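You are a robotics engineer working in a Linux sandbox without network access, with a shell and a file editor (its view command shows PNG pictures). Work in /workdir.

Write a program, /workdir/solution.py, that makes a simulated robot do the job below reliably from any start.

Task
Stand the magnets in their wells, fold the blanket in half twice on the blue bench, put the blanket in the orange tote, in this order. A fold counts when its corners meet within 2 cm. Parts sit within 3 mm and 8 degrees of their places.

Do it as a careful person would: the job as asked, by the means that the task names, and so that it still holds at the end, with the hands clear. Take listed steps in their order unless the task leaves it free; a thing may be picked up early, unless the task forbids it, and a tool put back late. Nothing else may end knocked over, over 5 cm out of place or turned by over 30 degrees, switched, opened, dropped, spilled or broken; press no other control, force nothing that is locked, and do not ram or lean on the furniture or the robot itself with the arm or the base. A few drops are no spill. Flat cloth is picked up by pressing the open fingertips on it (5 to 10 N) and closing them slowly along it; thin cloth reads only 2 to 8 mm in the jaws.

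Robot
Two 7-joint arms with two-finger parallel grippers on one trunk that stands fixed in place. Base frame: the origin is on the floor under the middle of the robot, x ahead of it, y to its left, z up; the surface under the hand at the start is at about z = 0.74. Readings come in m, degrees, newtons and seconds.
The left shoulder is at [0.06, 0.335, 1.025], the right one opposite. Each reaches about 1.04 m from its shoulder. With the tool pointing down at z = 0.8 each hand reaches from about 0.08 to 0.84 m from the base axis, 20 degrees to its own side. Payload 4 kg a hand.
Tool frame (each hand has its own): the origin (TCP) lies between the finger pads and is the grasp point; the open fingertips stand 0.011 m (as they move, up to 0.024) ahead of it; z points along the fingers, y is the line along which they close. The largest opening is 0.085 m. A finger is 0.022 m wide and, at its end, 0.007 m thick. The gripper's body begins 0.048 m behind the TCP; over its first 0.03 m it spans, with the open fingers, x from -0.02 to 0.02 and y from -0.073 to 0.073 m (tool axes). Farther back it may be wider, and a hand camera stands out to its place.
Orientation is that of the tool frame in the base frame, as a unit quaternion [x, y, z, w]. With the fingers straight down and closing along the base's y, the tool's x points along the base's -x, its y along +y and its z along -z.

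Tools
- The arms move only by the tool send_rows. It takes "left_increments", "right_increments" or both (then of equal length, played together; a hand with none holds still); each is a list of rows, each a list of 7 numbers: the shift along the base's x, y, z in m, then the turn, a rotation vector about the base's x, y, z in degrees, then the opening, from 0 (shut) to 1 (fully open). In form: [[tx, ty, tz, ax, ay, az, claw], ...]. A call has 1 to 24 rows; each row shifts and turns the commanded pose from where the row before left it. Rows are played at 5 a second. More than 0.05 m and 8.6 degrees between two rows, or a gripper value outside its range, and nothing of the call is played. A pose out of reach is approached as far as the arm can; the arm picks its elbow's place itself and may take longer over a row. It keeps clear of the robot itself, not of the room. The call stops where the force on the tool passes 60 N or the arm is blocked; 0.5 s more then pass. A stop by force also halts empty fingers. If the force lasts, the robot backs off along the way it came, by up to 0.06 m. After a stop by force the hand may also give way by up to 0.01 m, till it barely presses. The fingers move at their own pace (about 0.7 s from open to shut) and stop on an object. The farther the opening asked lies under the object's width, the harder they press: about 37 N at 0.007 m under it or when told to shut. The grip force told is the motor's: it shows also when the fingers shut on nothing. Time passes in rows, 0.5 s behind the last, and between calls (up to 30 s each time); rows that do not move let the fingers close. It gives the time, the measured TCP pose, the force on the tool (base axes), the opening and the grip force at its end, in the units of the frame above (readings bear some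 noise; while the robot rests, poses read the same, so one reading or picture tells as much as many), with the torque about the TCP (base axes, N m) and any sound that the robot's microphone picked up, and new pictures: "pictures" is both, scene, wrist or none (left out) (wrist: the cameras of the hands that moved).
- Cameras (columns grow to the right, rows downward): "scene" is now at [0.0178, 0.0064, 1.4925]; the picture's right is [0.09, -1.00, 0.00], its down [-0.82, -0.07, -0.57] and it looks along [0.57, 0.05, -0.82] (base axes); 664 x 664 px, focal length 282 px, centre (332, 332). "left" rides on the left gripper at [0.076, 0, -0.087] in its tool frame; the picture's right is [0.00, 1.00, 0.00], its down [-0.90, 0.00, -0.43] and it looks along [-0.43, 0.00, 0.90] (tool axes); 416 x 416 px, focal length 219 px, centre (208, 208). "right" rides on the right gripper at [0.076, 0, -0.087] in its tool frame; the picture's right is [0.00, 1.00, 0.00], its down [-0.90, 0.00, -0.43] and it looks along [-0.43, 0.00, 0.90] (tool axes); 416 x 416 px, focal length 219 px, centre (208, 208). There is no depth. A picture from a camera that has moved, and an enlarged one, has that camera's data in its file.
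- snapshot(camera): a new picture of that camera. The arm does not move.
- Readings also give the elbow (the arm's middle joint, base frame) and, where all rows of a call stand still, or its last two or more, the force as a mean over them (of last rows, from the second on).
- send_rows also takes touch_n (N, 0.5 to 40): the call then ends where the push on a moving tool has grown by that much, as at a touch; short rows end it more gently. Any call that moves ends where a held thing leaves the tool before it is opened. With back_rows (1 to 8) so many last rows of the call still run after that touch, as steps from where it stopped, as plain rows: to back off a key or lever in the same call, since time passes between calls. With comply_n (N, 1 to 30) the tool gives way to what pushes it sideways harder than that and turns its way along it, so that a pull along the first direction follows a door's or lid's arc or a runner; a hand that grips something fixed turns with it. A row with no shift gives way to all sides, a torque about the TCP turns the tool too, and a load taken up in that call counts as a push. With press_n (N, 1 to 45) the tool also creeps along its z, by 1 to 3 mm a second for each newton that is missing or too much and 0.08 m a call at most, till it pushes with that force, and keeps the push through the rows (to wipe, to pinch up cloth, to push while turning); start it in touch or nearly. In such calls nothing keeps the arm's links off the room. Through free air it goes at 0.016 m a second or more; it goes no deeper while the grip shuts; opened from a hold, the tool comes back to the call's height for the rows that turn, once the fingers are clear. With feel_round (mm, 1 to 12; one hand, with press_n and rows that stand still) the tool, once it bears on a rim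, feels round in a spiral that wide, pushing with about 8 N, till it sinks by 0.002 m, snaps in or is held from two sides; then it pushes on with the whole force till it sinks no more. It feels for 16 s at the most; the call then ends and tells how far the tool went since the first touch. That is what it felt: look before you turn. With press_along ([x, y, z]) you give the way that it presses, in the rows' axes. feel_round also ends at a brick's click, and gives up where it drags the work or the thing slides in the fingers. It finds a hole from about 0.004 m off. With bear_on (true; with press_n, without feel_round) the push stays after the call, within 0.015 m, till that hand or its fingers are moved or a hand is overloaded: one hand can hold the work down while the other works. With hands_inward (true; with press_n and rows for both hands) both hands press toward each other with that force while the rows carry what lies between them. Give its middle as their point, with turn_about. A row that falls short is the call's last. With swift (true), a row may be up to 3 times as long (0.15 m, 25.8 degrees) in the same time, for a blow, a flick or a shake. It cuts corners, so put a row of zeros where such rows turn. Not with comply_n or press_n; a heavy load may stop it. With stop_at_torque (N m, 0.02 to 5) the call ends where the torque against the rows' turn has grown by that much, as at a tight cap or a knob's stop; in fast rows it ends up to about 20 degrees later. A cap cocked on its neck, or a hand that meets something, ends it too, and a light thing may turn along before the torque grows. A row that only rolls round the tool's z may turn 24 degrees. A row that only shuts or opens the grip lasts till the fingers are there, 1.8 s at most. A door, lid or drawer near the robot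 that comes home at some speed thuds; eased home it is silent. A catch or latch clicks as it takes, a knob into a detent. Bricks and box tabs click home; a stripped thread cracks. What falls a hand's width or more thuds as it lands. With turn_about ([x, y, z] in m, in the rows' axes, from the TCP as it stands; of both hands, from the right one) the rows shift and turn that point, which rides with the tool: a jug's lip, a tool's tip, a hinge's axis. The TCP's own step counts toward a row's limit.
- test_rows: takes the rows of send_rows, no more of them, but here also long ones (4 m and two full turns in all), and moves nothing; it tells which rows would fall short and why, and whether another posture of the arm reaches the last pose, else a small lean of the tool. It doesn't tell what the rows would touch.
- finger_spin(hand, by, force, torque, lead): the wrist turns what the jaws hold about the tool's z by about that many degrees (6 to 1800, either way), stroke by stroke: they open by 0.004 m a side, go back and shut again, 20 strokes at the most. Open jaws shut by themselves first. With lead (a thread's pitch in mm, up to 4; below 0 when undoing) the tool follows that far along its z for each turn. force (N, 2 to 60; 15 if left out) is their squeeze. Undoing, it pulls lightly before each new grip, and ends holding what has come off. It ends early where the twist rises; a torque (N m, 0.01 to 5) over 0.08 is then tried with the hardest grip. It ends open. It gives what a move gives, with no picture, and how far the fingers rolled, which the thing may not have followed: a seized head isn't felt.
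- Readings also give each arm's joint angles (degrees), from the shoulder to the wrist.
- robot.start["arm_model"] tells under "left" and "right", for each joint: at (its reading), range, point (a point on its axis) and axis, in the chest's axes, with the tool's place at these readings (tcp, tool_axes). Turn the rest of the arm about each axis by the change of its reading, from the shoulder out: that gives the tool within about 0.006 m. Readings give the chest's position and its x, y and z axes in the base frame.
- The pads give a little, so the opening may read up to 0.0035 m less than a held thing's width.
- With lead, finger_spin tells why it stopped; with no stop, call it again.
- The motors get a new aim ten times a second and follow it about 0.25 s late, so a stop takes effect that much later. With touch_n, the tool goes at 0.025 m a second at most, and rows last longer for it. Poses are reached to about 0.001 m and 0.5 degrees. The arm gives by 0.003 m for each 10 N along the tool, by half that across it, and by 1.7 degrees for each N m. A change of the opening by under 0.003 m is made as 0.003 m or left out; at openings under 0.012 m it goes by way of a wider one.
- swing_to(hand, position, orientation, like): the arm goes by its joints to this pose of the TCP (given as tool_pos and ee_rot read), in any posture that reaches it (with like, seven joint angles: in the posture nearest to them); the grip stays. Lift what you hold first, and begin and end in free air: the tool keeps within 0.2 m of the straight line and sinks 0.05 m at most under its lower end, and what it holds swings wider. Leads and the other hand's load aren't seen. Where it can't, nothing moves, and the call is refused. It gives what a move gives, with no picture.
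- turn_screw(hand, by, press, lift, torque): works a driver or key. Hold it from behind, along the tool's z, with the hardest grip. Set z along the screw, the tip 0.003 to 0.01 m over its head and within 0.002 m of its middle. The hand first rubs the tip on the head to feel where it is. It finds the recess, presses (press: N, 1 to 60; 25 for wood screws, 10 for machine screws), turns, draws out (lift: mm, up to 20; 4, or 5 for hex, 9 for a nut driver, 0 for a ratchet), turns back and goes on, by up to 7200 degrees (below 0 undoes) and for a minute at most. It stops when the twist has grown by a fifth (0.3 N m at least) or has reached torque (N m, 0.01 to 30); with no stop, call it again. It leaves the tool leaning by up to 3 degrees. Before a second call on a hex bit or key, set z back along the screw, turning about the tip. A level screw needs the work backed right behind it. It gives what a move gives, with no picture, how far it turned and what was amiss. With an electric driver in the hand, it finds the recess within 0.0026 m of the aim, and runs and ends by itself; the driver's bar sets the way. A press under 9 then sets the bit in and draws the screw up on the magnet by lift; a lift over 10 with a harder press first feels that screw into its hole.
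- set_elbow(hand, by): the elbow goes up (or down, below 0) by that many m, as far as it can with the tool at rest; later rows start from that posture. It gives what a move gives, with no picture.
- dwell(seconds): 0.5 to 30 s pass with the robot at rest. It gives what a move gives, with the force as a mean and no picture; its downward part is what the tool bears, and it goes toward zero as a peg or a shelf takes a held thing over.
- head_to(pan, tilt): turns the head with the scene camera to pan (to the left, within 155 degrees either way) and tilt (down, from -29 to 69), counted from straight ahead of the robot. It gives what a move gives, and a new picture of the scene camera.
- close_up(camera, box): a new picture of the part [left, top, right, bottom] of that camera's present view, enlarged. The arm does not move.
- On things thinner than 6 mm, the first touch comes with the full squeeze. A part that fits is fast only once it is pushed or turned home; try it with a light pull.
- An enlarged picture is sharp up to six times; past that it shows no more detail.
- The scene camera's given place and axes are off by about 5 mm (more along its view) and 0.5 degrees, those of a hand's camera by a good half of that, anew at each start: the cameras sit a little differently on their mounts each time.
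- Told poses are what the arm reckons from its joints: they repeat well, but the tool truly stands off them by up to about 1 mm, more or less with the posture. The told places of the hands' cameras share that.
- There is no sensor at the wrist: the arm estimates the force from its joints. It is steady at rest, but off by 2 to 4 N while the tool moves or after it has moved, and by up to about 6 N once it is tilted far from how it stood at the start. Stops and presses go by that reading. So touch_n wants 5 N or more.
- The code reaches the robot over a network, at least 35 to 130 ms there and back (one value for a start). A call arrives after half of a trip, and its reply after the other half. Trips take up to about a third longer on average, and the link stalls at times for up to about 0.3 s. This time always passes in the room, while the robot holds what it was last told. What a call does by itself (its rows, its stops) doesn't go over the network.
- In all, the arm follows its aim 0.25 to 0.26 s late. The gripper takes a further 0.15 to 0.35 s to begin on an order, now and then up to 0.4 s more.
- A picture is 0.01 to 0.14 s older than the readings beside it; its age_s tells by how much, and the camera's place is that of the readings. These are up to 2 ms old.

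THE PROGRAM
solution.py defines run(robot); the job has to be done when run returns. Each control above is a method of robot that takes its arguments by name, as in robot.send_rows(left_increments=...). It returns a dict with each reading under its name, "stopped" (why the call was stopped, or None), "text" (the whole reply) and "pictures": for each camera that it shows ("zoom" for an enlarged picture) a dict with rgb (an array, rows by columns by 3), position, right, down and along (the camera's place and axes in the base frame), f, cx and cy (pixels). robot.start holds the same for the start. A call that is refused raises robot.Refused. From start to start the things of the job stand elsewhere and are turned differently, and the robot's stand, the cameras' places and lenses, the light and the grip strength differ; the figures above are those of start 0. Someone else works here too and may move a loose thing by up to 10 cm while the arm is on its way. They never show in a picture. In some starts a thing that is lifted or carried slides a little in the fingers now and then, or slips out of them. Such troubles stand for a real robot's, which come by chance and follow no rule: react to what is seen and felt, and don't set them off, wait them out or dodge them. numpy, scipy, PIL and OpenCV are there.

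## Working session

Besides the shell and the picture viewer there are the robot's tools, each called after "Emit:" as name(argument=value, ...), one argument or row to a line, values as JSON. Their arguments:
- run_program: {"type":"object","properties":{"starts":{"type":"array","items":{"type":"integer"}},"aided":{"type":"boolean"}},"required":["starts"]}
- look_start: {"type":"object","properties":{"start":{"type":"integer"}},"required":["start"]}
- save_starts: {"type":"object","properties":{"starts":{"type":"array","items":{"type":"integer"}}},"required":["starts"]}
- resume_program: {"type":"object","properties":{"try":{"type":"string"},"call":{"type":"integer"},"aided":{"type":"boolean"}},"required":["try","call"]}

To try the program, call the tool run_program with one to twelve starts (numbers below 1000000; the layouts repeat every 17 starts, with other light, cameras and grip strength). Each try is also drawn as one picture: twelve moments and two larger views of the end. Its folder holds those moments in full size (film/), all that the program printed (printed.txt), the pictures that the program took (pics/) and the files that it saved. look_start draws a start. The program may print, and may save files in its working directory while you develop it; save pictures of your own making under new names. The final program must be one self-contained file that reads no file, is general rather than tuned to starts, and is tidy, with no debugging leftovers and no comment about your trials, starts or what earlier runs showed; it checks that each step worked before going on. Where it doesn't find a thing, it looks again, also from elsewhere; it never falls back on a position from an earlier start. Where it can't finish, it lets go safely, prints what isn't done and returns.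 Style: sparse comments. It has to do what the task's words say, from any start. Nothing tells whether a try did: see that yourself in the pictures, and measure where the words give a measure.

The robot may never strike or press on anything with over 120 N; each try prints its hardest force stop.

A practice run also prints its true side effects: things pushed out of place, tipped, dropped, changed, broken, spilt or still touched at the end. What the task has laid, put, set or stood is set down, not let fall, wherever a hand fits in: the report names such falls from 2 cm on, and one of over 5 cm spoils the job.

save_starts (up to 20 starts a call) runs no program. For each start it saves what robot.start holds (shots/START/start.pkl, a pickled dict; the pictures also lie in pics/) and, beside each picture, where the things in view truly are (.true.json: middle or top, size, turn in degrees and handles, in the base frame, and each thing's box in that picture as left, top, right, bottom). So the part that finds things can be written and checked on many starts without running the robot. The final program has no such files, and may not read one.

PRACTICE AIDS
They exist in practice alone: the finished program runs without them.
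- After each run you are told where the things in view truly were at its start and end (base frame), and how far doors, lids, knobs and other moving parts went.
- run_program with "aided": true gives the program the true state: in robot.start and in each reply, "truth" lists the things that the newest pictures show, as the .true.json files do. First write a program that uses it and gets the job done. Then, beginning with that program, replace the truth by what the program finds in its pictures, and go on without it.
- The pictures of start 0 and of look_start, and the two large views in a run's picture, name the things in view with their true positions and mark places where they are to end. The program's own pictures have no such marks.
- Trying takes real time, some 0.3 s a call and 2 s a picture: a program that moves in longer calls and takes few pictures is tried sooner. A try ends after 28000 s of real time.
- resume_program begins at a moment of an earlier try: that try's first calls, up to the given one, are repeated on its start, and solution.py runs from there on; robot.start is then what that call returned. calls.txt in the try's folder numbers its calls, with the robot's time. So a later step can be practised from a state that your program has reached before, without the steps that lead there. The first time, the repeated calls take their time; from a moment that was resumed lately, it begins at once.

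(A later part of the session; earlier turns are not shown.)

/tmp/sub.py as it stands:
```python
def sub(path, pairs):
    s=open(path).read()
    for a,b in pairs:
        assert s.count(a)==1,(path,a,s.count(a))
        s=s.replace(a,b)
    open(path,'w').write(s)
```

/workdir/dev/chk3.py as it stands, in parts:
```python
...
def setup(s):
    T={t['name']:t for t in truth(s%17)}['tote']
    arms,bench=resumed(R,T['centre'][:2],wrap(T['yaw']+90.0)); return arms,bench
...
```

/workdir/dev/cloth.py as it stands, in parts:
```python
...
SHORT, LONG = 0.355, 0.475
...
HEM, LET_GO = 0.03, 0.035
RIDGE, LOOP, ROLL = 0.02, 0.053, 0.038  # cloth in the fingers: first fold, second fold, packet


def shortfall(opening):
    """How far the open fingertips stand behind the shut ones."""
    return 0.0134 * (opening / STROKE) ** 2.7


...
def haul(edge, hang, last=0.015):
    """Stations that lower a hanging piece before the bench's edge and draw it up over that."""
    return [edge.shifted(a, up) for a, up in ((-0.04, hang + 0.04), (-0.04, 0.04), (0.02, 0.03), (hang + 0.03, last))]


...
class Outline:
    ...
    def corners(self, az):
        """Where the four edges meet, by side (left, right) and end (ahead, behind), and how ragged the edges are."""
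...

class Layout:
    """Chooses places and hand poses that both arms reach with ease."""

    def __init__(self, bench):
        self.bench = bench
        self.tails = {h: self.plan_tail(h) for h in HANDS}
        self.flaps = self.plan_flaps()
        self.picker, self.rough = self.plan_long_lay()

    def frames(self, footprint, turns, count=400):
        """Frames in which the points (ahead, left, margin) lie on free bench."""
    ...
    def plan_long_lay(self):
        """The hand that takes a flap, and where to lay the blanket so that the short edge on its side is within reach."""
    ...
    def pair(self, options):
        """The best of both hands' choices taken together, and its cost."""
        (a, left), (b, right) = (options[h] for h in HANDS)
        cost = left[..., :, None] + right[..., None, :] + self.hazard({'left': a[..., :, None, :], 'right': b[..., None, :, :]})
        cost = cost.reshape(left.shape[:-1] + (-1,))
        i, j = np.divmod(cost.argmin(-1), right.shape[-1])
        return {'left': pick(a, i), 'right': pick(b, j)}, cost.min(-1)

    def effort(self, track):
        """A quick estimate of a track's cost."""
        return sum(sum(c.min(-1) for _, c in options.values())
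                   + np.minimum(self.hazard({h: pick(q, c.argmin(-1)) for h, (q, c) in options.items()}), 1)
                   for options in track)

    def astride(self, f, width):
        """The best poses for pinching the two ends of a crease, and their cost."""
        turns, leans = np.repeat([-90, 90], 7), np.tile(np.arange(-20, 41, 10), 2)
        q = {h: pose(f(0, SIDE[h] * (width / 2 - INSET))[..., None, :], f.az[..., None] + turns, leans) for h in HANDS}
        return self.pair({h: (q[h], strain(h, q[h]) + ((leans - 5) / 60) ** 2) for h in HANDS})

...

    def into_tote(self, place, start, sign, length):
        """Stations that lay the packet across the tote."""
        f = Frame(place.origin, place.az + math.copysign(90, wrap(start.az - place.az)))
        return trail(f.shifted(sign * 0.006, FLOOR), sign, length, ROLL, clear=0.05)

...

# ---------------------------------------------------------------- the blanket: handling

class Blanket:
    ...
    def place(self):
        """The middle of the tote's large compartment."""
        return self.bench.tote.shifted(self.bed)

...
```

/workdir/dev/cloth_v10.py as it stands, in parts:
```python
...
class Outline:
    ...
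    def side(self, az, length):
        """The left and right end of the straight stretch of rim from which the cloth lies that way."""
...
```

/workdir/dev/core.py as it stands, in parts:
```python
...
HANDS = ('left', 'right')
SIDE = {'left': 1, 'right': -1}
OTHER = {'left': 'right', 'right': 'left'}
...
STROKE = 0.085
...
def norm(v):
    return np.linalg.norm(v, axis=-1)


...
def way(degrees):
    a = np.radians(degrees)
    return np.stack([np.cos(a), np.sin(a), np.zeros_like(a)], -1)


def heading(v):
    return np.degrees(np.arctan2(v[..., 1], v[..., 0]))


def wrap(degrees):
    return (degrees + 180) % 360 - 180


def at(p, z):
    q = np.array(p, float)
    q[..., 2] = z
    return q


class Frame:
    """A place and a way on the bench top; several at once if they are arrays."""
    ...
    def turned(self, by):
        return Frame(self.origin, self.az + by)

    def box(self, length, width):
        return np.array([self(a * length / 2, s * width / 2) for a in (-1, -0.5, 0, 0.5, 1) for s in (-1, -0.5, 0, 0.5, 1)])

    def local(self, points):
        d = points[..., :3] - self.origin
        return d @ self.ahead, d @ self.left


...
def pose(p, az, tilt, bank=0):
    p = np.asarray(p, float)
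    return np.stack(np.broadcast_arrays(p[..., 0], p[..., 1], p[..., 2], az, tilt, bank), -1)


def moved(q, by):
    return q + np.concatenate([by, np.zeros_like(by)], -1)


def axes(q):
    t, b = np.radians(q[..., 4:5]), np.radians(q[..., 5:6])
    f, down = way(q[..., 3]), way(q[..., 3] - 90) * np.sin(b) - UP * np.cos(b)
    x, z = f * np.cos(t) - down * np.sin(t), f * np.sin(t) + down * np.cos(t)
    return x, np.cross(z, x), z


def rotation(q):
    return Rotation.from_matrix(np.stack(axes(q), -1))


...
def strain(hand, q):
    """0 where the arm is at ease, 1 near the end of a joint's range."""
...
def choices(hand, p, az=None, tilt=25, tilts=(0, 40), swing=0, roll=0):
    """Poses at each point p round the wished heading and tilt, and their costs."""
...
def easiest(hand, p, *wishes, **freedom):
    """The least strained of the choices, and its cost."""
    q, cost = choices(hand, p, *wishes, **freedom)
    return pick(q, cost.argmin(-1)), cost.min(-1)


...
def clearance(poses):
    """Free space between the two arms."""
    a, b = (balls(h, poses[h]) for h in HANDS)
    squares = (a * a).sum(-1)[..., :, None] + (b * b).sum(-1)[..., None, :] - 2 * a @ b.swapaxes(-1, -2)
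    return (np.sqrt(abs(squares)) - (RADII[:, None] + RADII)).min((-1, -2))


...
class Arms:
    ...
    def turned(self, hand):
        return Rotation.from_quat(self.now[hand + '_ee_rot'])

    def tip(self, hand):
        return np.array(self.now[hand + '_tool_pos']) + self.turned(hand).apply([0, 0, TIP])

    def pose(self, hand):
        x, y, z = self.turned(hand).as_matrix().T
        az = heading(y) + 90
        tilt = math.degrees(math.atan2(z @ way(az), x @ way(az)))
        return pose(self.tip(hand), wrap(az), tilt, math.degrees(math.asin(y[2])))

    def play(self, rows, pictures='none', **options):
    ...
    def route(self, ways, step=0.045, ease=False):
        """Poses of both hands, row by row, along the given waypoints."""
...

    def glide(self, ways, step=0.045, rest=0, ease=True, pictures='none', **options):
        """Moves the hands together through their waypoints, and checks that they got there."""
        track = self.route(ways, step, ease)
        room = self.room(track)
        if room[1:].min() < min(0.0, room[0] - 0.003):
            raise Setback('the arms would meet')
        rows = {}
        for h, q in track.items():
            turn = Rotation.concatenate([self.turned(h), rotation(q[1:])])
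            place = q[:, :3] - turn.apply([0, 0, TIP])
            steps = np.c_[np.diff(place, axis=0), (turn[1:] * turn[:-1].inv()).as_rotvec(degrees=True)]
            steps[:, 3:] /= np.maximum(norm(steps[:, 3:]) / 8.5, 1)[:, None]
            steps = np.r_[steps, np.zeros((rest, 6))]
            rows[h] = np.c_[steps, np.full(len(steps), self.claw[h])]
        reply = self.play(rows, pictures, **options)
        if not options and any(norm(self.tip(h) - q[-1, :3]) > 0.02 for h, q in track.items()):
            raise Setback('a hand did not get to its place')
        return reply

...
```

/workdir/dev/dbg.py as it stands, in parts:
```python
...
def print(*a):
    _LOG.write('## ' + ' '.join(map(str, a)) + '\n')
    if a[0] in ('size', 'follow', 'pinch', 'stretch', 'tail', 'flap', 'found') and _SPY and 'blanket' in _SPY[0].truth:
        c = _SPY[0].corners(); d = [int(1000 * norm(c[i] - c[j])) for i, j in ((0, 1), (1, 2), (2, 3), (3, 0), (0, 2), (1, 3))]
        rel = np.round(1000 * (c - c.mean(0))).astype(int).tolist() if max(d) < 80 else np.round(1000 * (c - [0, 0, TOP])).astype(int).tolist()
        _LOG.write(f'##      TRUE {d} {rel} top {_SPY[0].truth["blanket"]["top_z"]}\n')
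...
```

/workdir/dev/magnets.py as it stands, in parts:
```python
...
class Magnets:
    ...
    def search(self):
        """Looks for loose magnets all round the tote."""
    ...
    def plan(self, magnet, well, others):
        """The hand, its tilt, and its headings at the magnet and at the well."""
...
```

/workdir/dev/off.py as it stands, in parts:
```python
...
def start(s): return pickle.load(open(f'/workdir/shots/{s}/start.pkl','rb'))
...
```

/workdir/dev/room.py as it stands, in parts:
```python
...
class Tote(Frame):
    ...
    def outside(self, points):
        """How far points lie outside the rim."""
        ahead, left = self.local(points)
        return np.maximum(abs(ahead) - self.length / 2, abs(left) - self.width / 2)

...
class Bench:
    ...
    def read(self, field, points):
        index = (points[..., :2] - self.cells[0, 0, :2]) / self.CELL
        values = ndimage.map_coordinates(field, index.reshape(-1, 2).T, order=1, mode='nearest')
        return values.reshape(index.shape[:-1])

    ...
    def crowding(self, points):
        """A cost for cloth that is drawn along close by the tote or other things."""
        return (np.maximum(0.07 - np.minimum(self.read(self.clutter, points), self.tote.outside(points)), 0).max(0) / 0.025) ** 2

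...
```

View /workdir/v/a.png

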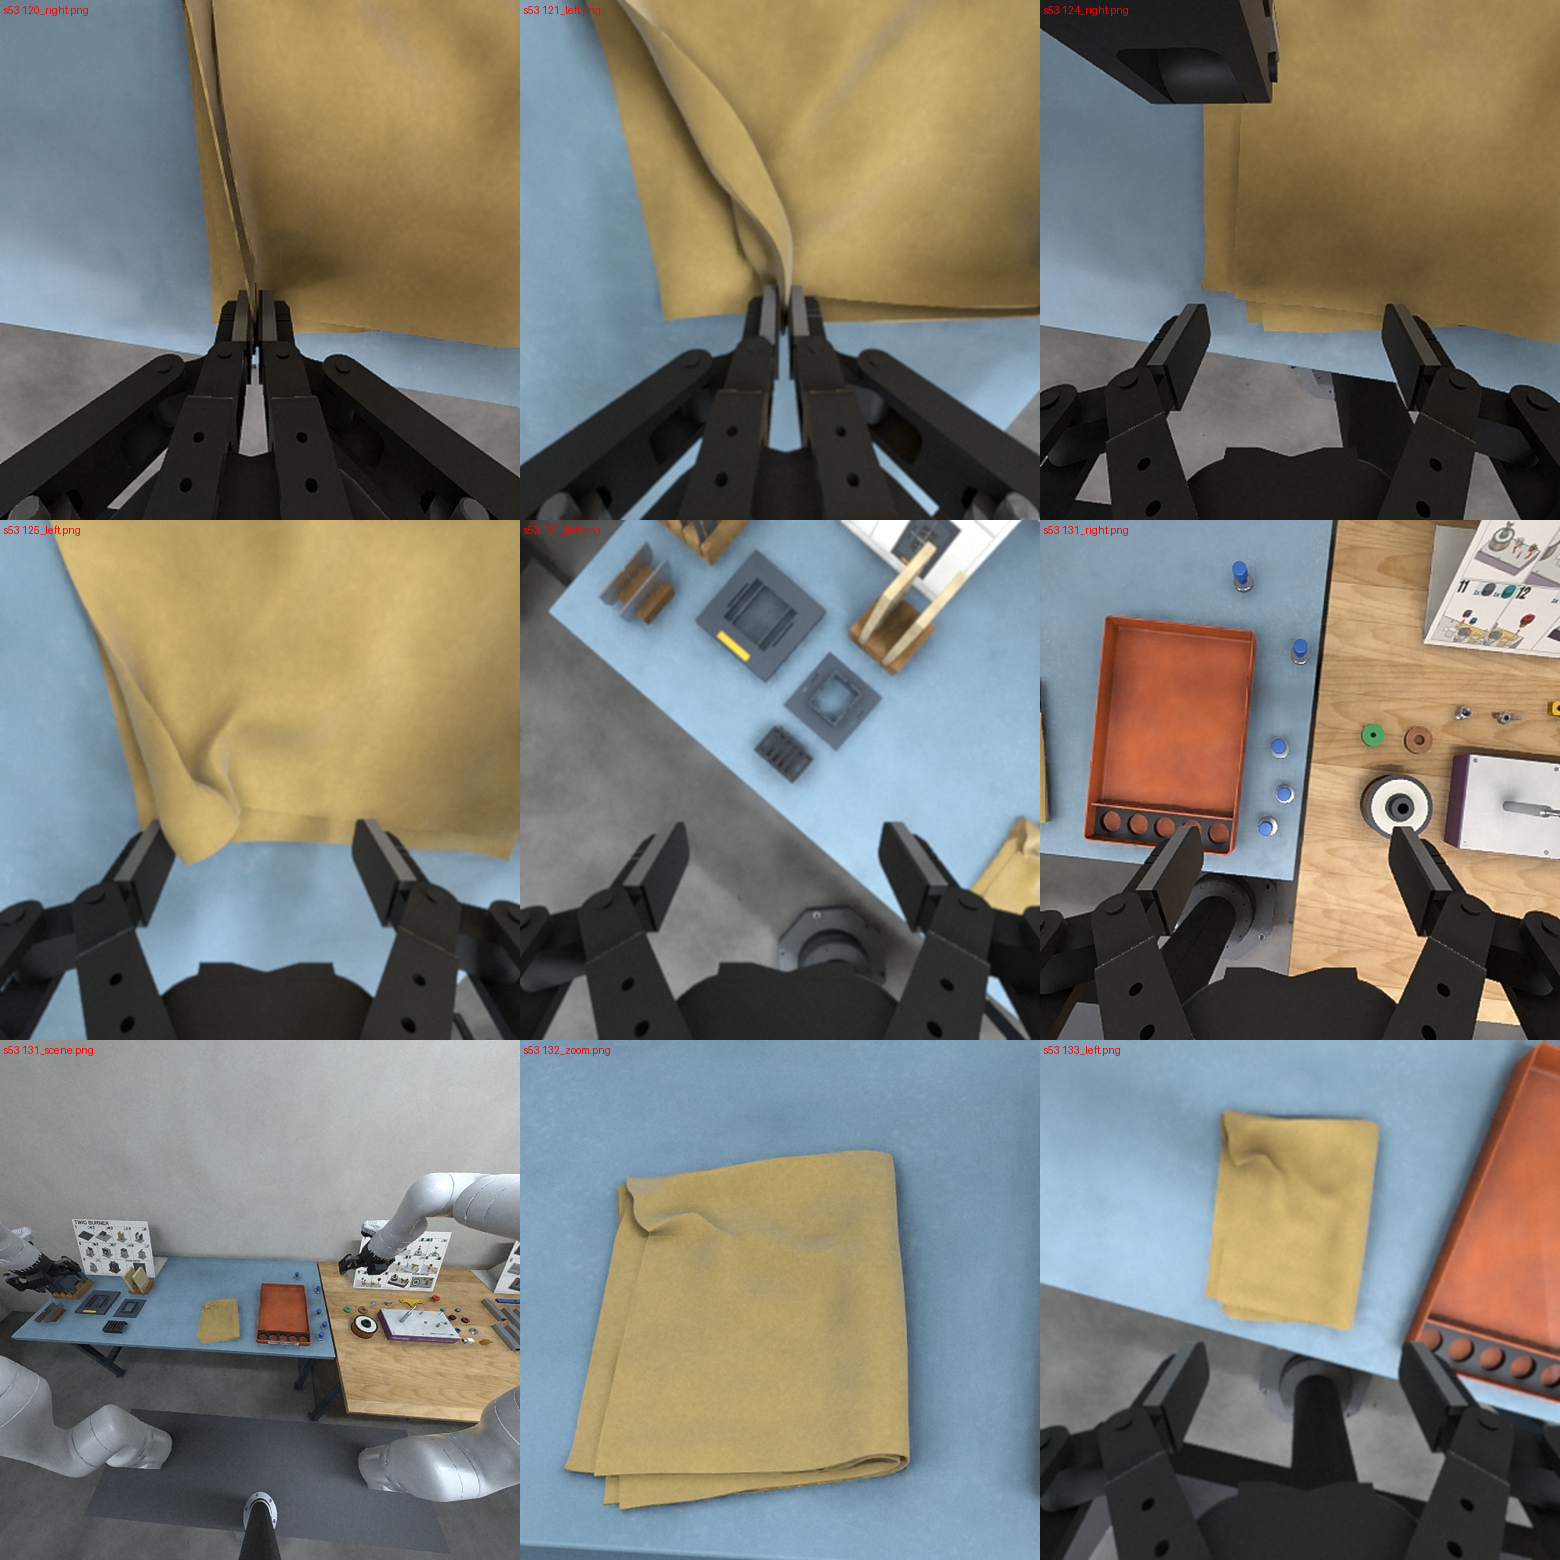

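```bash
cd /workdir && cat > dev/f1.py <<'E'
import sys,re,glob,ast,numpy as np
for d in sorted(glob.glob('runs/06[0-9]_*')+glob.glob('runs/05[5-9]_*')+[g for a in sys.argv[1:] for g in glob.glob(f'runs/{a}_*')]):
    try: L=[l for l in open(d+'/log.txt') if l.startswith('##')]
    except: continue
    for i,l in enumerate(L):
        if 'STAGE half' in l:
            t=[x for x in L[:i] if 'TRUE' in x][-1]
            c=np.array(ast.literal_eval(re.search(r'\] (\[\[.*\]\])',t).group(1)))
            # pairs
            prs=[(0,3),(1,2)] if np.linalg.norm(c[0]-c[3])<80 else [(0,1),(3,2)]
            a,b=(c[list(p)].mean(0) for p in prs); s=(a-b)/np.linalg.norm(a-b)
            if s[1]<0: s=-s
            u=np.array([s[1],-s[0],0])
            print(d,[(round((c[i]-c[j])@u),round((c[i]-c[j])@s)) for i,j in prs], [x.strip() for x in L[:i] if 'refine' in x][-2:], [x.strip()[:60] for x in L[:i] if '## size' in x][-1:])
E
python3 dev/f1.py
```

```text
runs/067_start39 [(0, 5), (-1, 6)] ['## refine 0 [3.8]', '## refine 1 [7.1]'] ['## size [ 3.9596 -6.2284] [-1.9862 -1.7642] [0.7093 0.8569 2']
runs/067_start43 [(-1, 2), (7, 9)] ['## refine 0 [4.8]', '## refine 1 [0.4]'] ['## size [-0.2159  3.9877] [-3.8877 -2.6489] [0.7668 0.1275 1']
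runs/067_start46 [(-1, -6), (0, -7)] ['## refine 0 [-6.9]', '## refine 1 [0.6]'] ['## size [ 4.4862 -4.5217] [-2.1391 -2.1503] [0.7228 1.1096 2']
runs/067_start48 [(4, 5), (8, 5)] ['## refine 0 [-6.3]', '## refine 1 [-5.2]'] ['## size [ 2.3269 -5.0481] [-4.7766  0.5908] [0.293  0.9843 1']
runs/068_start53 [(4, 9), (1, 6)] ['## refine 0 [1.2]', '## refine 1 [-5.4]'] ['## size [-4.5522  4.3456] [-3.3761 -2.8885] [1.1407 0.6973 2']
runs/068_start56 [(0, 5), (4, 6)] ['## refine 0 [4.7]', '## refine 1 [-10.3]'] ['## size [ 1.837 -3.765] [-1.5966 -1.3478] [0.6504 0.9046 1.7']
runs/068_start58 [(1, -3), (5, 2)] ['## refine 0 [-1.0]', '## refine 1 [0.3]'] ['## size [-0.7381  1.7891] [-4.0973 -3.0309] [0.6901 0.6685 1']
runs/068_start60 [(-1, 4), (0, 3)] ['## refine 0 [1.3]', '## refine 1 [5.1]'] ['## size [-0.5831  3.774 ] [-2.5675 -3.3892] [1.5    0.7244 1']
runs/068_start63 [(-2, -3), (1, -9)] ['## refine 0 [1.2]', '## refine 1 [0.2]'] ['## size [ 3.6244 -9.8473] [-3.2758 -1.8075] [0.9386 0.91   1']
runs/068_start66 [(2, 2), (3, 4)] ['## refine 0 [6.9]', '## refine 1 [1.0]'] ['## size [ 1.1129 -3.8178] [-1.565  -3.2852] [0.6711 1.3311 1']
```

```bash
cd /workdir && cat dev/chk3.py dev/off.py dev/sub.py dev/t31.py dev/t30.py dev/lg.sh var.sh; cp dev/cloth.py dev/cloth_v13.py; cp dev/core.py dev/core_v6.py
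```

```text
exec(open('/workdir/dev/off.py').read()); exec(open('/workdir/dev/resume.py').read())
np.set_printoptions(precision=3,suppress=True,linewidth=200,legacy='1.25')
class R: start={}
def setup(s):
    T={t['name']:t for t in truth(s%17)}['tote']
    arms,bench=resumed(R,T['centre'][:2],wrap(T['yaw']+90.0)); return arms,bench
if __name__=='__main__':
  for f,s in (('062_start0/pics/084_left',0),('062_start0/pics/101_left',0),('062_start15/pics/064_left',15),('060_start15/pics/084_left',15),('060_start2/pics/077_left',2)):
    arms,bench=setup(s); b=Blanket(arms,bench,0.0275); print('==',f)
    o=Outline(balanced(load('runs/'+f+'.png')),bench,bench.tote(0,0.4))
    print('hidden',(~o.view.unscreened(o.rim)).mean())
    try: print(b.flat_corners(o))
    except Setback as e: print(e)
    for bl,*hem in o.hems():
        t=time.time(); p=b.layout.plan_spread(*hem); print('  blemish',bl,'cost',p[0],'%.1fs'%(time.time()-t), bench.tote.local(p[3].mean(0)))
  for s in (2,3,4,15,1,7,9):
    arms,bench=setup(s); tote=bench.tote
    for name,pts in (('tote',tote.shifted(0,RIM).box(0.42,0.3)),('heap',Frame(tote(0.03,0.42),tote.az).box(0.4,0.4)),('rough',Frame(tote(0,0.4),tote.az).box(SHORT+.06,LONG+.06)),('sheet',Frame(tote(0.06,0.33),tote.az).box(LONG+.06,SHORT+.06)),('half',Frame(tote(-0.06,0.33),tote.az).box(LONG/2+.08,SHORT+.08)),('packet',Frame(tote(-0.06,0.27),tote.az).box(LONG/2+.08,SHORT/2+.08))):
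        t=time.time(); o={h:sightings(h,pts) for h in HANDS}; h=min(o,key=lambda h:o[h][1].min()); q=o[h][0][o[h][1].argmin()]
        x,y,z=axes(q); rays=pts-(q[:3]+0.076*x-0.111*z); d=rays@(0.9*z-0.43*x); a,b_=screened(rays@y/d,rays@(-0.9*x-0.43*z)/d)
        print(s,name,h,'cost %.1f'%o[h][1].min(),'up %.2f'%(q[2]-TOP),'back %.2f'%apart(q[:3],pts.mean(0)),'turn %d tilt %d'%(wrap(q[3]-outward(h,pts.mean(0))),q[4]),'strain %.1f'%strain(h,q),'out %.2f shade %.2f/%d'%(a.max(),b_.max(),(b_>0).sum()),'%.2fs'%(time.time()-t))
import sys, json, time, pickle, glob
exec(''.join(open(f'/workdir/dev/{f}.py').read() for f in ('core','room','magnets','cloth')))
from PIL import Image
np.set_printoptions(precision=4,suppress=True,linewidth=200,legacy='1.25')
def start(s): return pickle.load(open(f'/workdir/shots/{s}/start.pkl','rb'))
def truth(s,cam='scene'):
    d=json.load(open(f'/workdir/shots/{s}/pics/000_{cam}.true.json')); return d if isinstance(d,list) else d['things']
def load(png):
    d=json.load(open(png[:-4]+'.json')); d['rgb']=np.array(Image.open(png).convert('RGB')); return d
def balanced(p): return View(p, View(p).white_balance())
def tool_of(p, hand='right'):
    S=start(0); q=S['pictures'][hand]; R0=Rotation.from_quat(S[hand+'_ee_rot']).as_matrix()
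    A0=np.array([q['right'],q['down'],q['along']]); A=np.array([p['right'],p['down'],p['along']])
    R=A.T@A0@R0; off=R0.T@(np.array(q['position'])-S[hand+'_tool_pos'])
    return np.array(p['position'])-R@off, Rotation.from_matrix(R)
def calibrated(run, hand='right'):
    fs=sorted(glob.glob(f'{run}/pics/*_{hand}.png'))[1:]
    gain=View(load(fs[0])).white_balance(); sh=[]
    for f in fs:
        p=load(f); x=View(p).mount_error(*tool_of(p,hand),0.0852)
        if x is not None: sh.append(x)
    return fs,gain,np.array(sh)
def sub(path, pairs):
    s=open(path).read()
    for a,b in pairs:
        assert s.count(a)==1,(path,a,s.count(a))
        s=s.replace(a,b)
    open(path,'w').write(s)

def run(robot):
    robot = Spy(robot); robot.cap = KKK
    try:
        arms = Arms(robot)
        for hand in HANDS: arms.swing(hand, arms.rest_pose(hand))
        for hand in HANDS: arms.look(hand)
        tote = survey_tote(arms, sight_tote(arms))[0]
        b = Blanket(arms, survey_bench(arms, tote), 0.0275)
        n = int(robot.start['pictures']['scene']['rgb'].sum())
        for k in range(9):
            b.variant = [(0.03, 0.012), (0.036, 0.036, 0.012)][(n + k) % 2]
            corners = b.unfold()
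            print('STAGE flat', arms.now['time'])
            try:
                corners, sign = b.fold_once(corners)
                print('STAGE half', arms.now['time'])
                packet = b.fold_again(corners, sign)
                g = Frame(packet.origin, packet.az + 90 - 90 * sign)
                state(robot, arms, 'RES fold2', g)
                b.measure = lambda f, l, w, z=TOP + 0.002: Blanket.inspect(b, f.box(l + 0.08, w + 0.08), z).corners(f.az)[0]
                f = b.take_packet(packet, sign)
                b.take_along(trail(packet, sign, SHORT / 2, ROLL, 0.04, drag=0.1))
                b.sweep_off(0.03 * sign * f.ahead, 0.035, 0.02)
                state(robot, arms, 'RES again', g)
                b.put_away(packet, sign)
                state(robot, arms, 'RES tote', g)
                print('STAGE done', arms.now['time'])
                return
            except Setback as setback:
                print('SETBACK', setback, arms.now['time'])
                b.put_down()
            b.__dict__.pop('measure', None)
    except Exception:
        print(_tb.format_exc())
        robot.cap = 1e9
        robot.snapshot(camera='scene')

_run = run
def run(robot):
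    robot = Spy(robot); robot.cap = KKK
    try:
        _run(robot)
    except Exception:
        print(_tb.format_exc())
        robot.cap = 1e9
        robot.snapshot(camera='scene')
#!/bin/sh
cut -c1-${3:-260} runs/$1/log.txt | grep -v '^     > \(  \|pict\|[0-9.]* times\)' | grep -v 'snapshot\|close_up\|^     c' | tail -n ${2:-30}
#!/bin/sh
sed "s/KKK/$2/" $1 > /tmp/var.py && ./build.sh /tmp/var.py; date
```

```bash
cd /workdir && cat > /tmp/e.py <<'E'
exec(open('dev/sub.py').read())
sub('dev/core.py',[
("""def rotation(q):
""","""def rolled(q, degrees):
    \"\"\"The pose turned about the line of its fingers.\"\"\"
    x, y, z = axes(q)
    y = y * math.cos(math.radians(degrees)) + x * math.sin(math.radians(degrees))
    return posed(q[..., :3], np.cross(y, z), y, z)


def posed(p, x, y, z):
    az = wrap(heading(y) + 90)
    tilt = np.arctan2((z * way(az)).sum(-1), (x * way(az)).sum(-1))
    return pose(p, az, np.degrees(tilt), np.degrees(np.arcsin(y[..., 2])))


def rotation(q):
"""),
("""        x, y, z = self.turned(hand).as_matrix().T
        az = heading(y) + 90
        tilt = math.degrees(math.atan2(z @ way(az), x @ way(az)))
        return pose(self.tip(hand), wrap(az), tilt, math.degrees(math.asin(y[2])))
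""","""        return posed(self.tip(hand), *self.turned(hand).as_matrix().T)
"""),
("""    def glide(self, ways, step=0.045, rest=0, ease=True, pictures='none', **options):
        \"\"\"Moves the hands together through their waypoints, and checks that they got there.\"\"\"
        track = self.route(ways, step, ease)
        room = self.room(track)
        if room[1:].min() < min(0.0, room[0] - 0.003):
""","""    def glide(self, ways, step=0.045, rest=0, ease=True, pictures='none', openings=None, close=False, **options):
        \"\"\"Moves the hands together through their waypoints, and checks that they got there.

        Their openings change to the given ones on the way; `close` is for hands that work side by side.
        \"\"\"
        track = self.route(ways, step, ease)
        room = self.room(track)
        if close:
            print('room', room.min())
        if room[1:].min() < min(-0.06 * close, room[0] - 0.003):
"""),
("""            steps = np.r_[steps, np.zeros((rest, 6))]
            rows[h] = np.c_[steps, np.full(len(steps), self.claw[h])]
""","""            before, self.claw[h] = self.claw[h], (openings or {}).get(h, self.claw[h] * STROKE) / STROKE
            rows[h] = np.r_[np.c_[steps, np.linspace(before, self.claw[h], len(q))[1:]], np.tile([0] * 6 + [self.claw[h]], (rest, 1))]
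"""),
])
sub('dev/cloth.py',[
("""class Layout:
""","""class Flap:
    \"\"\"The half that the second fold turns over; its frame stands at the first crease's end and faces along the side edge.

    One hand holds that end by a rolled-up tab; the other scoops up the two loose corners.
    \"\"\"

    def __init__(self, f, scooper, length=LONG / 2):
        self.f, self.length = f, length
        self.scooper, self.holder, self.sense = scooper, OTHER[scooper], -SIDE[scooper]

    def __call__(self, ahead, inward, up=0.0):
        return self.f(ahead, self.sense * inward, up)

    def grip(self):
        \"\"\"The holder's pose for rolling up the tab, and its cost.\"\"\"
        q, cost = easiest(self.holder, self(-0.016, 0.012), self.f.az + 90 * self.sense, 0, (-35, 10))
        return moved(q, 0.008 * np.sign(q[..., 4:5]) * at(axes(q)[0], 0)), cost + (q[..., 4] / 25) ** 2

    def scoop(self, ahead, inward, up, tilt, roll, opening):
        \"\"\"The scooper's pose with the tip of its lower finger at a place.\"\"\"
        q = rolled(pose(self(ahead, inward, up), self.f.az, tilt, -50 * self.sense), roll * self.sense)
        _, y, z = axes(q)
        return moved(q, shortfall(opening) * z - self.sense * opening / 2 * y)

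    def options(self, inward, ups, yaw, overhang, slack, banks=45):
        \"\"\"Both hands' choices with the side edge at some distance inward.\"\"\"
        tilt = self.grip()[0][..., 4:5]
        q, cost = choices(self.holder, self(-TAB - slack, inward[0], ups[0]), self.f.az + self.sense * yaw, 0, (-40, 40), roll=45)
        return {self.holder: (q, cost + ((q[..., 4] - tilt) / 70) ** 2),
                self.scooper: choices(self.scooper, self(overhang - self.length, inward[1], ups[1]), self.f.az, 10,
                                      (-10, 40), roll=banks)}

    def carrying(self, drag, overhang=0.027):
        \"\"\"The way that lifts the side edge, drags the whole piece outward, and turns the tab half over.\"\"\"
        for inward, up in ((0.035 - drag / 6, 0.06), (0.07 - drag / 2, 0.1), (0.085 - drag, 0.12)):
            yield self.options((inward, inward), (up, up), 90, overhang, 0.01)
        for inward, ups, yaw in ((0.155, (0.15, 0.09), 60), (0.185, (0.155, 0.09), 10), (0.215, (0.14, 0.08), -40)):
            yield self.options((inward - drag, inward - drag), ups, yaw, overhang, 0.03)

    def landing(self, overhang=0.027, depth=0.024):
        \"\"\"The way on which the side edge comes down, a sheet's width inward.\"\"\"
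        yield self.options((SHORT - 0.11, SHORT - 0.11), (0.12, 0.07), -90, overhang, 0.03)
        yield self.options((SHORT - 0.045, SHORT - 0.04 - depth), (0.05, 0.045), -90, overhang, 0.025, 15)
        yield self.options((SHORT - 0.012, SHORT - 0.015 - depth), (0.016, 0.016), -90, overhang - 0.003, 0.015, 0)

    def shifted(self, drag):
        return Flap(Frame(self(0, -drag), self.f.az), self.scooper, self.length)


class Layout:
"""),
("""RIDGE, LOOP, ROLL = 0.02, 0.053, 0.038  # cloth in the fingers: first fold, second fold, packet
""","""RIDGE, TAB = 0.02, 0.044  # cloth in the fingers when a ridge is gathered, and when a crease is rolled up
"""),
])
s=open('dev/cloth.py').read()
a=s.index('    def into_tote(self'); b=s.index('# ---------------------------------------------------------------- the blanket: handling')
s=s[:a]+'''    def plan_drag(self, flap):
        """How far to drag the piece toward the tote before the flap is turned over, and the cost."""
        drags = np.arange(0, 0.31, 0.03)
        costs = [drag + sum(c.min(-1) for options in (*list(flap.carrying(drag))[2::3], *flap.shifted(drag).landing())
                            for _, c in options.values())
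                 + (np.maximum(0.06 - self.bench.room(flap(-LONG / 4, SHORT / 2 - drag)), 0) / 0.015) ** 2 for drag in drags]
        return drags[np.argmin(costs, 0)], np.min(costs, 0)

    def plan_half(self, start):
        """The stations that draw the first fold up over the bench's edge, and where the piece comes to lie."""
        edge, plans = self.bench.edge(SHORT / 2 + 0.02), []
        for margin in np.arange(0.03, 0.2, 0.03):
            stations, f = haul(edge, LONG / 2 - RIDGE + margin - 0.03), edge.shifted(margin + LONG / 4)
            flap = Flap(Frame(f(LONG / 4, SIDE[self.scooper] * SHORT / 2), f.az), self.scooper)
            parts = (self.effort(self.track(start, self.astride(start, SHORT)[0], stations)), norm(edge.origin - start.origin), 3 * margin,
                     self.bench.crowding(f.box(LONG / 2, SHORT)), 2 * flap.grip()[1], self.plan_drag(flap)[1],
                     (np.maximum(0.15 - self.bench.tote.outside(flap(-0.17, 0)), 0) / 0.01) ** 2,
                     sum(2 * strain(self.scooper, flap.scoop(a, 0, 0.015, 10, 10, 0.04)) for a in (-0.1, -0.22)))
            cost = sum(parts)
            best = cost.argmin()
            plans.append((cost[best], [g[best] for g in stations], f[best], [round(float(np.broadcast_to(p, cost.shape)[best]), 1) for p in parts]))
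        print('half', min(plans, key=lambda plan: plan[0])[3])
        return min(plans, key=lambda plan: plan[0])[1:3]


'''+s[b:]
s=s.replace("""        self.picker, self.rough = self.plan_long_lay()
""","""        self.picker, self.rough = self.plan_long_lay()
        self.scooper = HANDS[int((bench.tote.origin - bench.middle) @ bench.front.left < 0)]
""")
open('dev/cloth.py','w').write(s)
E
python3 /tmp/e.py; cat > dev/chk5.py <<'E'
exec(open('/workdir/dev/chk3.py').read().split("if __name__")[0])
for s in (2,0,3,14,15,5,1,7,9,4):
    arms,bench=setup(s); b=Blanket(arms,bench,0.0275); L=b.layout; tote=bench.tote
    t=time.time(); st,f=L.plan_half(Frame(tote(0.06,0.35),tote.az))
    flap=Flap(Frame(f(LONG/4,-SHORT/2),f.az),L.scooper); d,c=L.plan_drag(flap)
    print(s,'%.1fs'%(time.time()-t),'K',np.round(tote.local(flap.f.origin),3),'drag %.2f'%d,'grip',flap.grip()[0][3:])
    for o in (*flap.carrying(d),*flap.shifted(d).landing()):
        p,c=L.pair(o); print('    ',p['left'][3:],p['right'][3:],'%.1f'%c,'room %.3f'%clearance(p),'strain %.1f %.1f'%tuple(strain(h,p[h]) for h in HANDS))
E
python3 dev/chk5.py 2>&1 | grep -v rough
```

```text
half [0.5, 0.3, 0.1, 0.0, 0.0, 0.7, 0.0, 0.0]
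2 2.0s K [0.058 0.273] drag 0.27 grip [90.  0.  0.]
     [ 90. -10.   0.] [ 0. 20.  0.] 0.1 room 0.053 strain 0.0 0.0
     [ 90. -10.   0.] [ 0. 20.  0.] 0.1 room 0.053 strain 0.0 0.0
     [ 90. -10.   0.] [ 0. 20.  0.] 0.2 room 0.053 strain 0.1 0.0
     [60.  0.  0.] [ 0. 40.  0.] 0.1 room 0.066 strain 0.0 0.0
     [10.  0.  0.] [ 0. 30.  0.] 0.1 room 0.067 strain 0.0 0.0
     [-40.   0.   0.] [ 0. 30.  0.] 0.1 room 0.052 strain 0.0 0.0
     [-90.   0.   0.] [ 0. 40.  0.] 0.3 room 0.060 strain 0.0 0.0
     [-90. -20.   0.] [  0.  30. -15.] 0.3 room 0.062 strain 0.0 0.0
     [-90.   0.   0.] [ 0. 20.  0.] 0.3 room 0.053 strain 0.0 0.1
half [0.7, 0.3, 0.1, 0.0, 0.1, 0.7, 0.0, 0.0]
0 2.1s K [0.058 0.263] drag 0.21 grip [90. -5.  0.]
     [ 90. -10.   0.] [ 0. 20.  0.] 0.1 room 0.053 strain 0.0 0.0
     [ 90. -10.   0.] [ 0. 20.  0.] 0.1 room 0.053 strain 0.0 0.0
     [ 90. -10.   0.] [ 0. 20.  0.] 0.2 room 0.053 strain 0.1 0.0
     [ 60. -10.   0.] [ 0. 30.  0.] 0.1 room 0.050 strain 0.0 0.0
     [10.  0.  0.] [ 0. 30.  0.] 0.1 room 0.067 strain 0.0 0.0
     [-40.   0.   0.] [ 0. 30.  0.] 0.1 room 0.052 strain 0.0 0.0
     [-90.   0.   0.] [ 0. 40.  0.] 0.3 room 0.060 strain 0.0 0.0
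     [-90. -20.   0.] [  0.  30. -15.] 0.3 room 0.062 strain 0.0 0.0
     [-90.   0.   0.] [ 0. 20.  0.] 0.3 room 0.053 strain 0.0 0.1
half [0.6, 0.3, 0.1, 0.0, 0.1, 0.6, 0.0, 0.0]
3 2.1s K [0.058 0.283] drag 0.18 grip [90. -5.  0.]
     [ 90. -10.   0.] [ 0. 20.  0.] 0.1 room 0.053 strain 0.0 0.0
     [ 90. -10.   0.] [ 0. 20.  0.] 0.1 room 0.053 strain 0.0 0.0
     [ 90. -10.   0.] [ 0. 20.  0.] 0.2 room 0.053 strain 0.1 0.0
     [ 60. -10.   0.] [ 0. 30.  0.] 0.1 room 0.050 strain 0.0 0.0
     [10.  0.  0.] [ 0. 30.  0.] 0.1 room 0.067 strain 0.0 0.0
     [-40.   0.   0.] [ 0. 30.  0.] 0.1 room 0.052 strain 0.0 0.0
     [-90.   0.   0.] [ 0. 40.  0.] 0.3 room 0.060 strain 0.0 0.0
     [-90. -20.   0.] [  0.  30. -15.] 0.3 room 0.062 strain 0.0 0.0
     [-90.   0.   0.] [ 0. 20.  0.] 0.3 room 0.053 strain 0.0 0.1
half [0.5, 0.3, 0.1, 0.0, 0.4, 0.6, 0.0, 0.0]
14 2.0s K [0.058 0.283] drag 0.15 grip [ 90. -10.   0.]
     [ 90. -10.   0.] [ 0. 20.  0.] 0.1 room 0.053 strain 0.0 0.0
     [ 90. -10.   0.] [ 0. 20.  0.] 0.1 room 0.053 strain 0.0 0.0
     [ 90. -20.   0.] [ 0. 20.  0.] 0.2 room 0.057 strain 0.1 0.0
     [ 60. -10.   0.] [ 0. 30.  0.] 0.1 room 0.050 strain 0.0 0.0
     [10.  0.  0.] [ 0. 30.  0.] 0.1 room 0.067 strain 0.0 0.0
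     [-40.   0.   0.] [ 0. 30.  0.] 0.1 room 0.052 strain 0.0 0.0
     [-90. -10.   0.] [ 0. 40.  0.] 0.3 room 0.054 strain 0.0 0.0
     [-90. -20.   0.] [  0.  30. -15.] 0.3 room 0.062 strain 0.0 0.0
     [-90.   0.   0.] [ 0. 25.  0.] 0.2 room 0.055 strain 0.0 0.0
half [0.5, 0.3, 0.1, 0.1, 0.9, 0.6, 0.0, 0.0]
15 2.0s K [0.058 0.293] drag 0.09 grip [ 90. -15.   0.]
     [ 90. -20.   0.] [ 0. 20.  0.] 0.1 room 0.057 strain 0.0 0.0
     [ 90. -20.   0.] [ 0. 20.  0.] 0.1 room 0.057 strain 0.0 0.0
     [ 90. -20.   0.] [ 0. 20.  0.] 0.1 room 0.057 strain 0.0 0.0
     [ 60. -10.   0.] [ 0. 30.  0.] 0.1 room 0.050 strain 0.0 0.0
     [10.  0.  0.] [ 0. 30.  0.] 0.1 room 0.067 strain 0.0 0.0
     [-40.   0.   0.] [ 0. 30.  0.] 0.1 room 0.052 strain 0.0 0.0
     [-90.   0.   0.] [ 0. 40.  0.] 0.3 room 0.060 strain 0.0 0.0
     [-90. -20.   0.] [  0.  30. -15.] 0.3 room 0.062 strain 0.0 0.0
     [-90.   0.   0.] [ 0. 20.  0.] 0.3 room 0.053 strain 0.0 0.1
half [0.5, 0.3, 0.2, 0.0, 0.9, 0.4, 0.0, 0.1]
5 2.0s K [0.088 0.273] drag 0.06 grip [ 90. -15.   0.]
     [ 90. -20.   0.] [ 0. 20.  0.] 0.1 room 0.057 strain 0.0 0.0
     [ 90. -20.   0.] [ 0. 20.  0.] 0.1 room 0.057 strain 0.0 0.0
     [ 90. -20.   0.] [ 0. 20.  0.] 0.1 room 0.057 strain 0.0 0.0
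     [ 60. -20.   0.] [ 0. 30.  0.] 0.1 room 0.060 strain 0.0 0.0
     [ 10. -10.   0.] [ 0. 20.  0.] 0.1 room 0.059 strain 0.0 0.0
     [-40.   0.   0.] [ 0. 30.  0.] 0.1 room 0.052 strain 0.0 0.0
     [-90.   0.   0.] [ 0. 40.  0.] 0.2 room 0.058 strain 0.0 0.0
     [-90. -10.   0.] [  0.  30. -15.] 0.2 room 0.064 strain 0.0 0.0
     [-90.   0.   0.] [ 0. 20.  0.] 0.3 room 0.050 strain 0.0 0.1
half [1.5, 0.3, 0.3, 0.0, 0.9, 0.4, 0.0, 0.4]
1 2.0s K [0.118 0.283] drag 0.09 grip [ 90. -15.   0.]
     [ 90. -20.   0.] [ 0. 20.  0.] 0.1 room 0.057 strain 0.0 0.0
     [ 90. -20.   0.] [ 0. 20.  0.] 0.1 room 0.057 strain 0.0 0.0
     [ 90. -20.   0.] [ 0. 20.  0.] 0.1 room 0.057 strain 0.1 0.0
     [ 60. -20.   0.] [ 0. 30.  0.] 0.1 room 0.060 strain 0.0 0.0
     [ 10. -10.   0.] [ 0. 20.  0.] 0.0 room 0.061 strain 0.0 0.0
     [-40. -10.   0.] [ 0. 30.  0.] 0.1 room 0.051 strain 0.0 0.0
     [-90. -10.   0.] [ 0. 40.  0.] 0.2 room 0.052 strain 0.0 0.0
     [-90. -10.   0.] [  0.  30. -15.] 0.2 room 0.064 strain 0.0 0.0
     [-90.   0.   0.] [ 0. 20.  0.] 0.2 room 0.049 strain 0.0 0.0
half [1.1, 0.3, 0.2, 0.0, 3.7, 0.7, 0.0, 1.7]
7 2.0s K [0.088 0.263] drag 0.00 grip [ 90. -30.   0.]
     [ 90. -40.   0.] [ 0. 10.  0.] 0.5 room 0.052 strain 0.2 0.0
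     [ 90. -40.   0.] [ 0. 10.  0.] 0.4 room 0.052 strain 0.1 0.0
     [ 90. -30.   0.] [ 0. 20.  0.] 0.3 room 0.064 strain 0.2 0.0
     [ 60. -20.   0.] [ 0. 30.  0.] 0.2 room 0.060 strain 0.0 0.0
     [ 10. -10.  15.] [ 0. 20.  0.] 0.2 room 0.062 strain 0.0 0.0
     [-40. -10.   0.] [ 0. 30.  0.] 0.3 room 0.064 strain 0.1 0.0
     [-90. -10.   0.] [ 0. 40.  0.] 0.3 room 0.061 strain 0.0 0.0
     [-90. -20.   0.] [ 0. 30.  0.] 0.1 room 0.060 strain 0.0 0.0
     [-90. -10.   0.] [ 0. 25.  0.] 0.1 room 0.063 strain 0.0 0.0
half [2.3, 0.3, 0.4, 0.0, 5.0, 1.0, 0.0, 0.5]
9 2.0s K [0.148 0.273] drag 0.00 grip [ 90. -35.   0.]
     [ 90. -40.   0.] [ 0. 10.  0.] 0.6 room 0.052 strain 0.2 0.1
     [ 90. -40.   0.] [ 0. 10.  0.] 0.5 room 0.052 strain 0.2 0.0
     [ 90. -40.   0.] [ 0. 10.  0.] 0.4 room 0.052 strain 0.1 0.0
     [ 60. -30.   0.] [ 0. 20.  0.] 0.3 room 0.047 strain 0.0 0.0
     [ 10. -10.  15.] [ 0. 20.  0.] 0.3 room 0.062 strain 0.0 0.0
     [-40.   0.   0.] [ 0. 30.  0.] 0.4 room 0.052 strain 0.0 0.0
     [-90. -10.   0.] [ 0. 40. 15.] 0.4 room 0.070 strain 0.0 0.0
     [-90. -20.   0.] [ 0. 30.  0.] 0.2 room 0.061 strain 0.0 0.0
     [-90. -20.   0.] [ 0. 25.  0.] 0.2 room 0.055 strain 0.0 0.0
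half [4.6, 0.3, 0.1, 2.3, 873.4, 5.7, 0.0, 74.0]
4 2.0s K [0.057 0.323] drag 0.00 grip [ 45. -30.   0.]
     [ 45. -30.  45.] [-45.  40.   0.] 1.7 room 0.042 strain 0.2 0.1
     [ 45. -30.  45.] [-45.  40.   0.] 1.7 room 0.042 strain 0.2 0.0
     [ 45. -30.  45.] [-45.  40.   0.] 1.7 room 0.042 strain 0.2 0.0
     [15.  0. 45.] [-45.  40. -15.] 1.8 room 0.041 strain 0.1 0.0
     [-35.  30.  30.] [-45.  40. -15.] 2.1 room 0.045 strain 0.3 0.0
     [-85.  30. -15.] [-45.  40. -15.] 2.1 room 0.035 strain 0.5 0.0
     [-135.  -40.  -45.] [-45.  20.   0.] 2.7 room 0.019 strain 0.3 0.0
     [-135.  -40.  -45.] [-45.  20.   0.] 2.4 room 0.025 strain 0.3 0.0
     [-135.  -40.  -30.] [-45.  10.   0.] 82.5 room 0.016 strain 16.3 0.0
```

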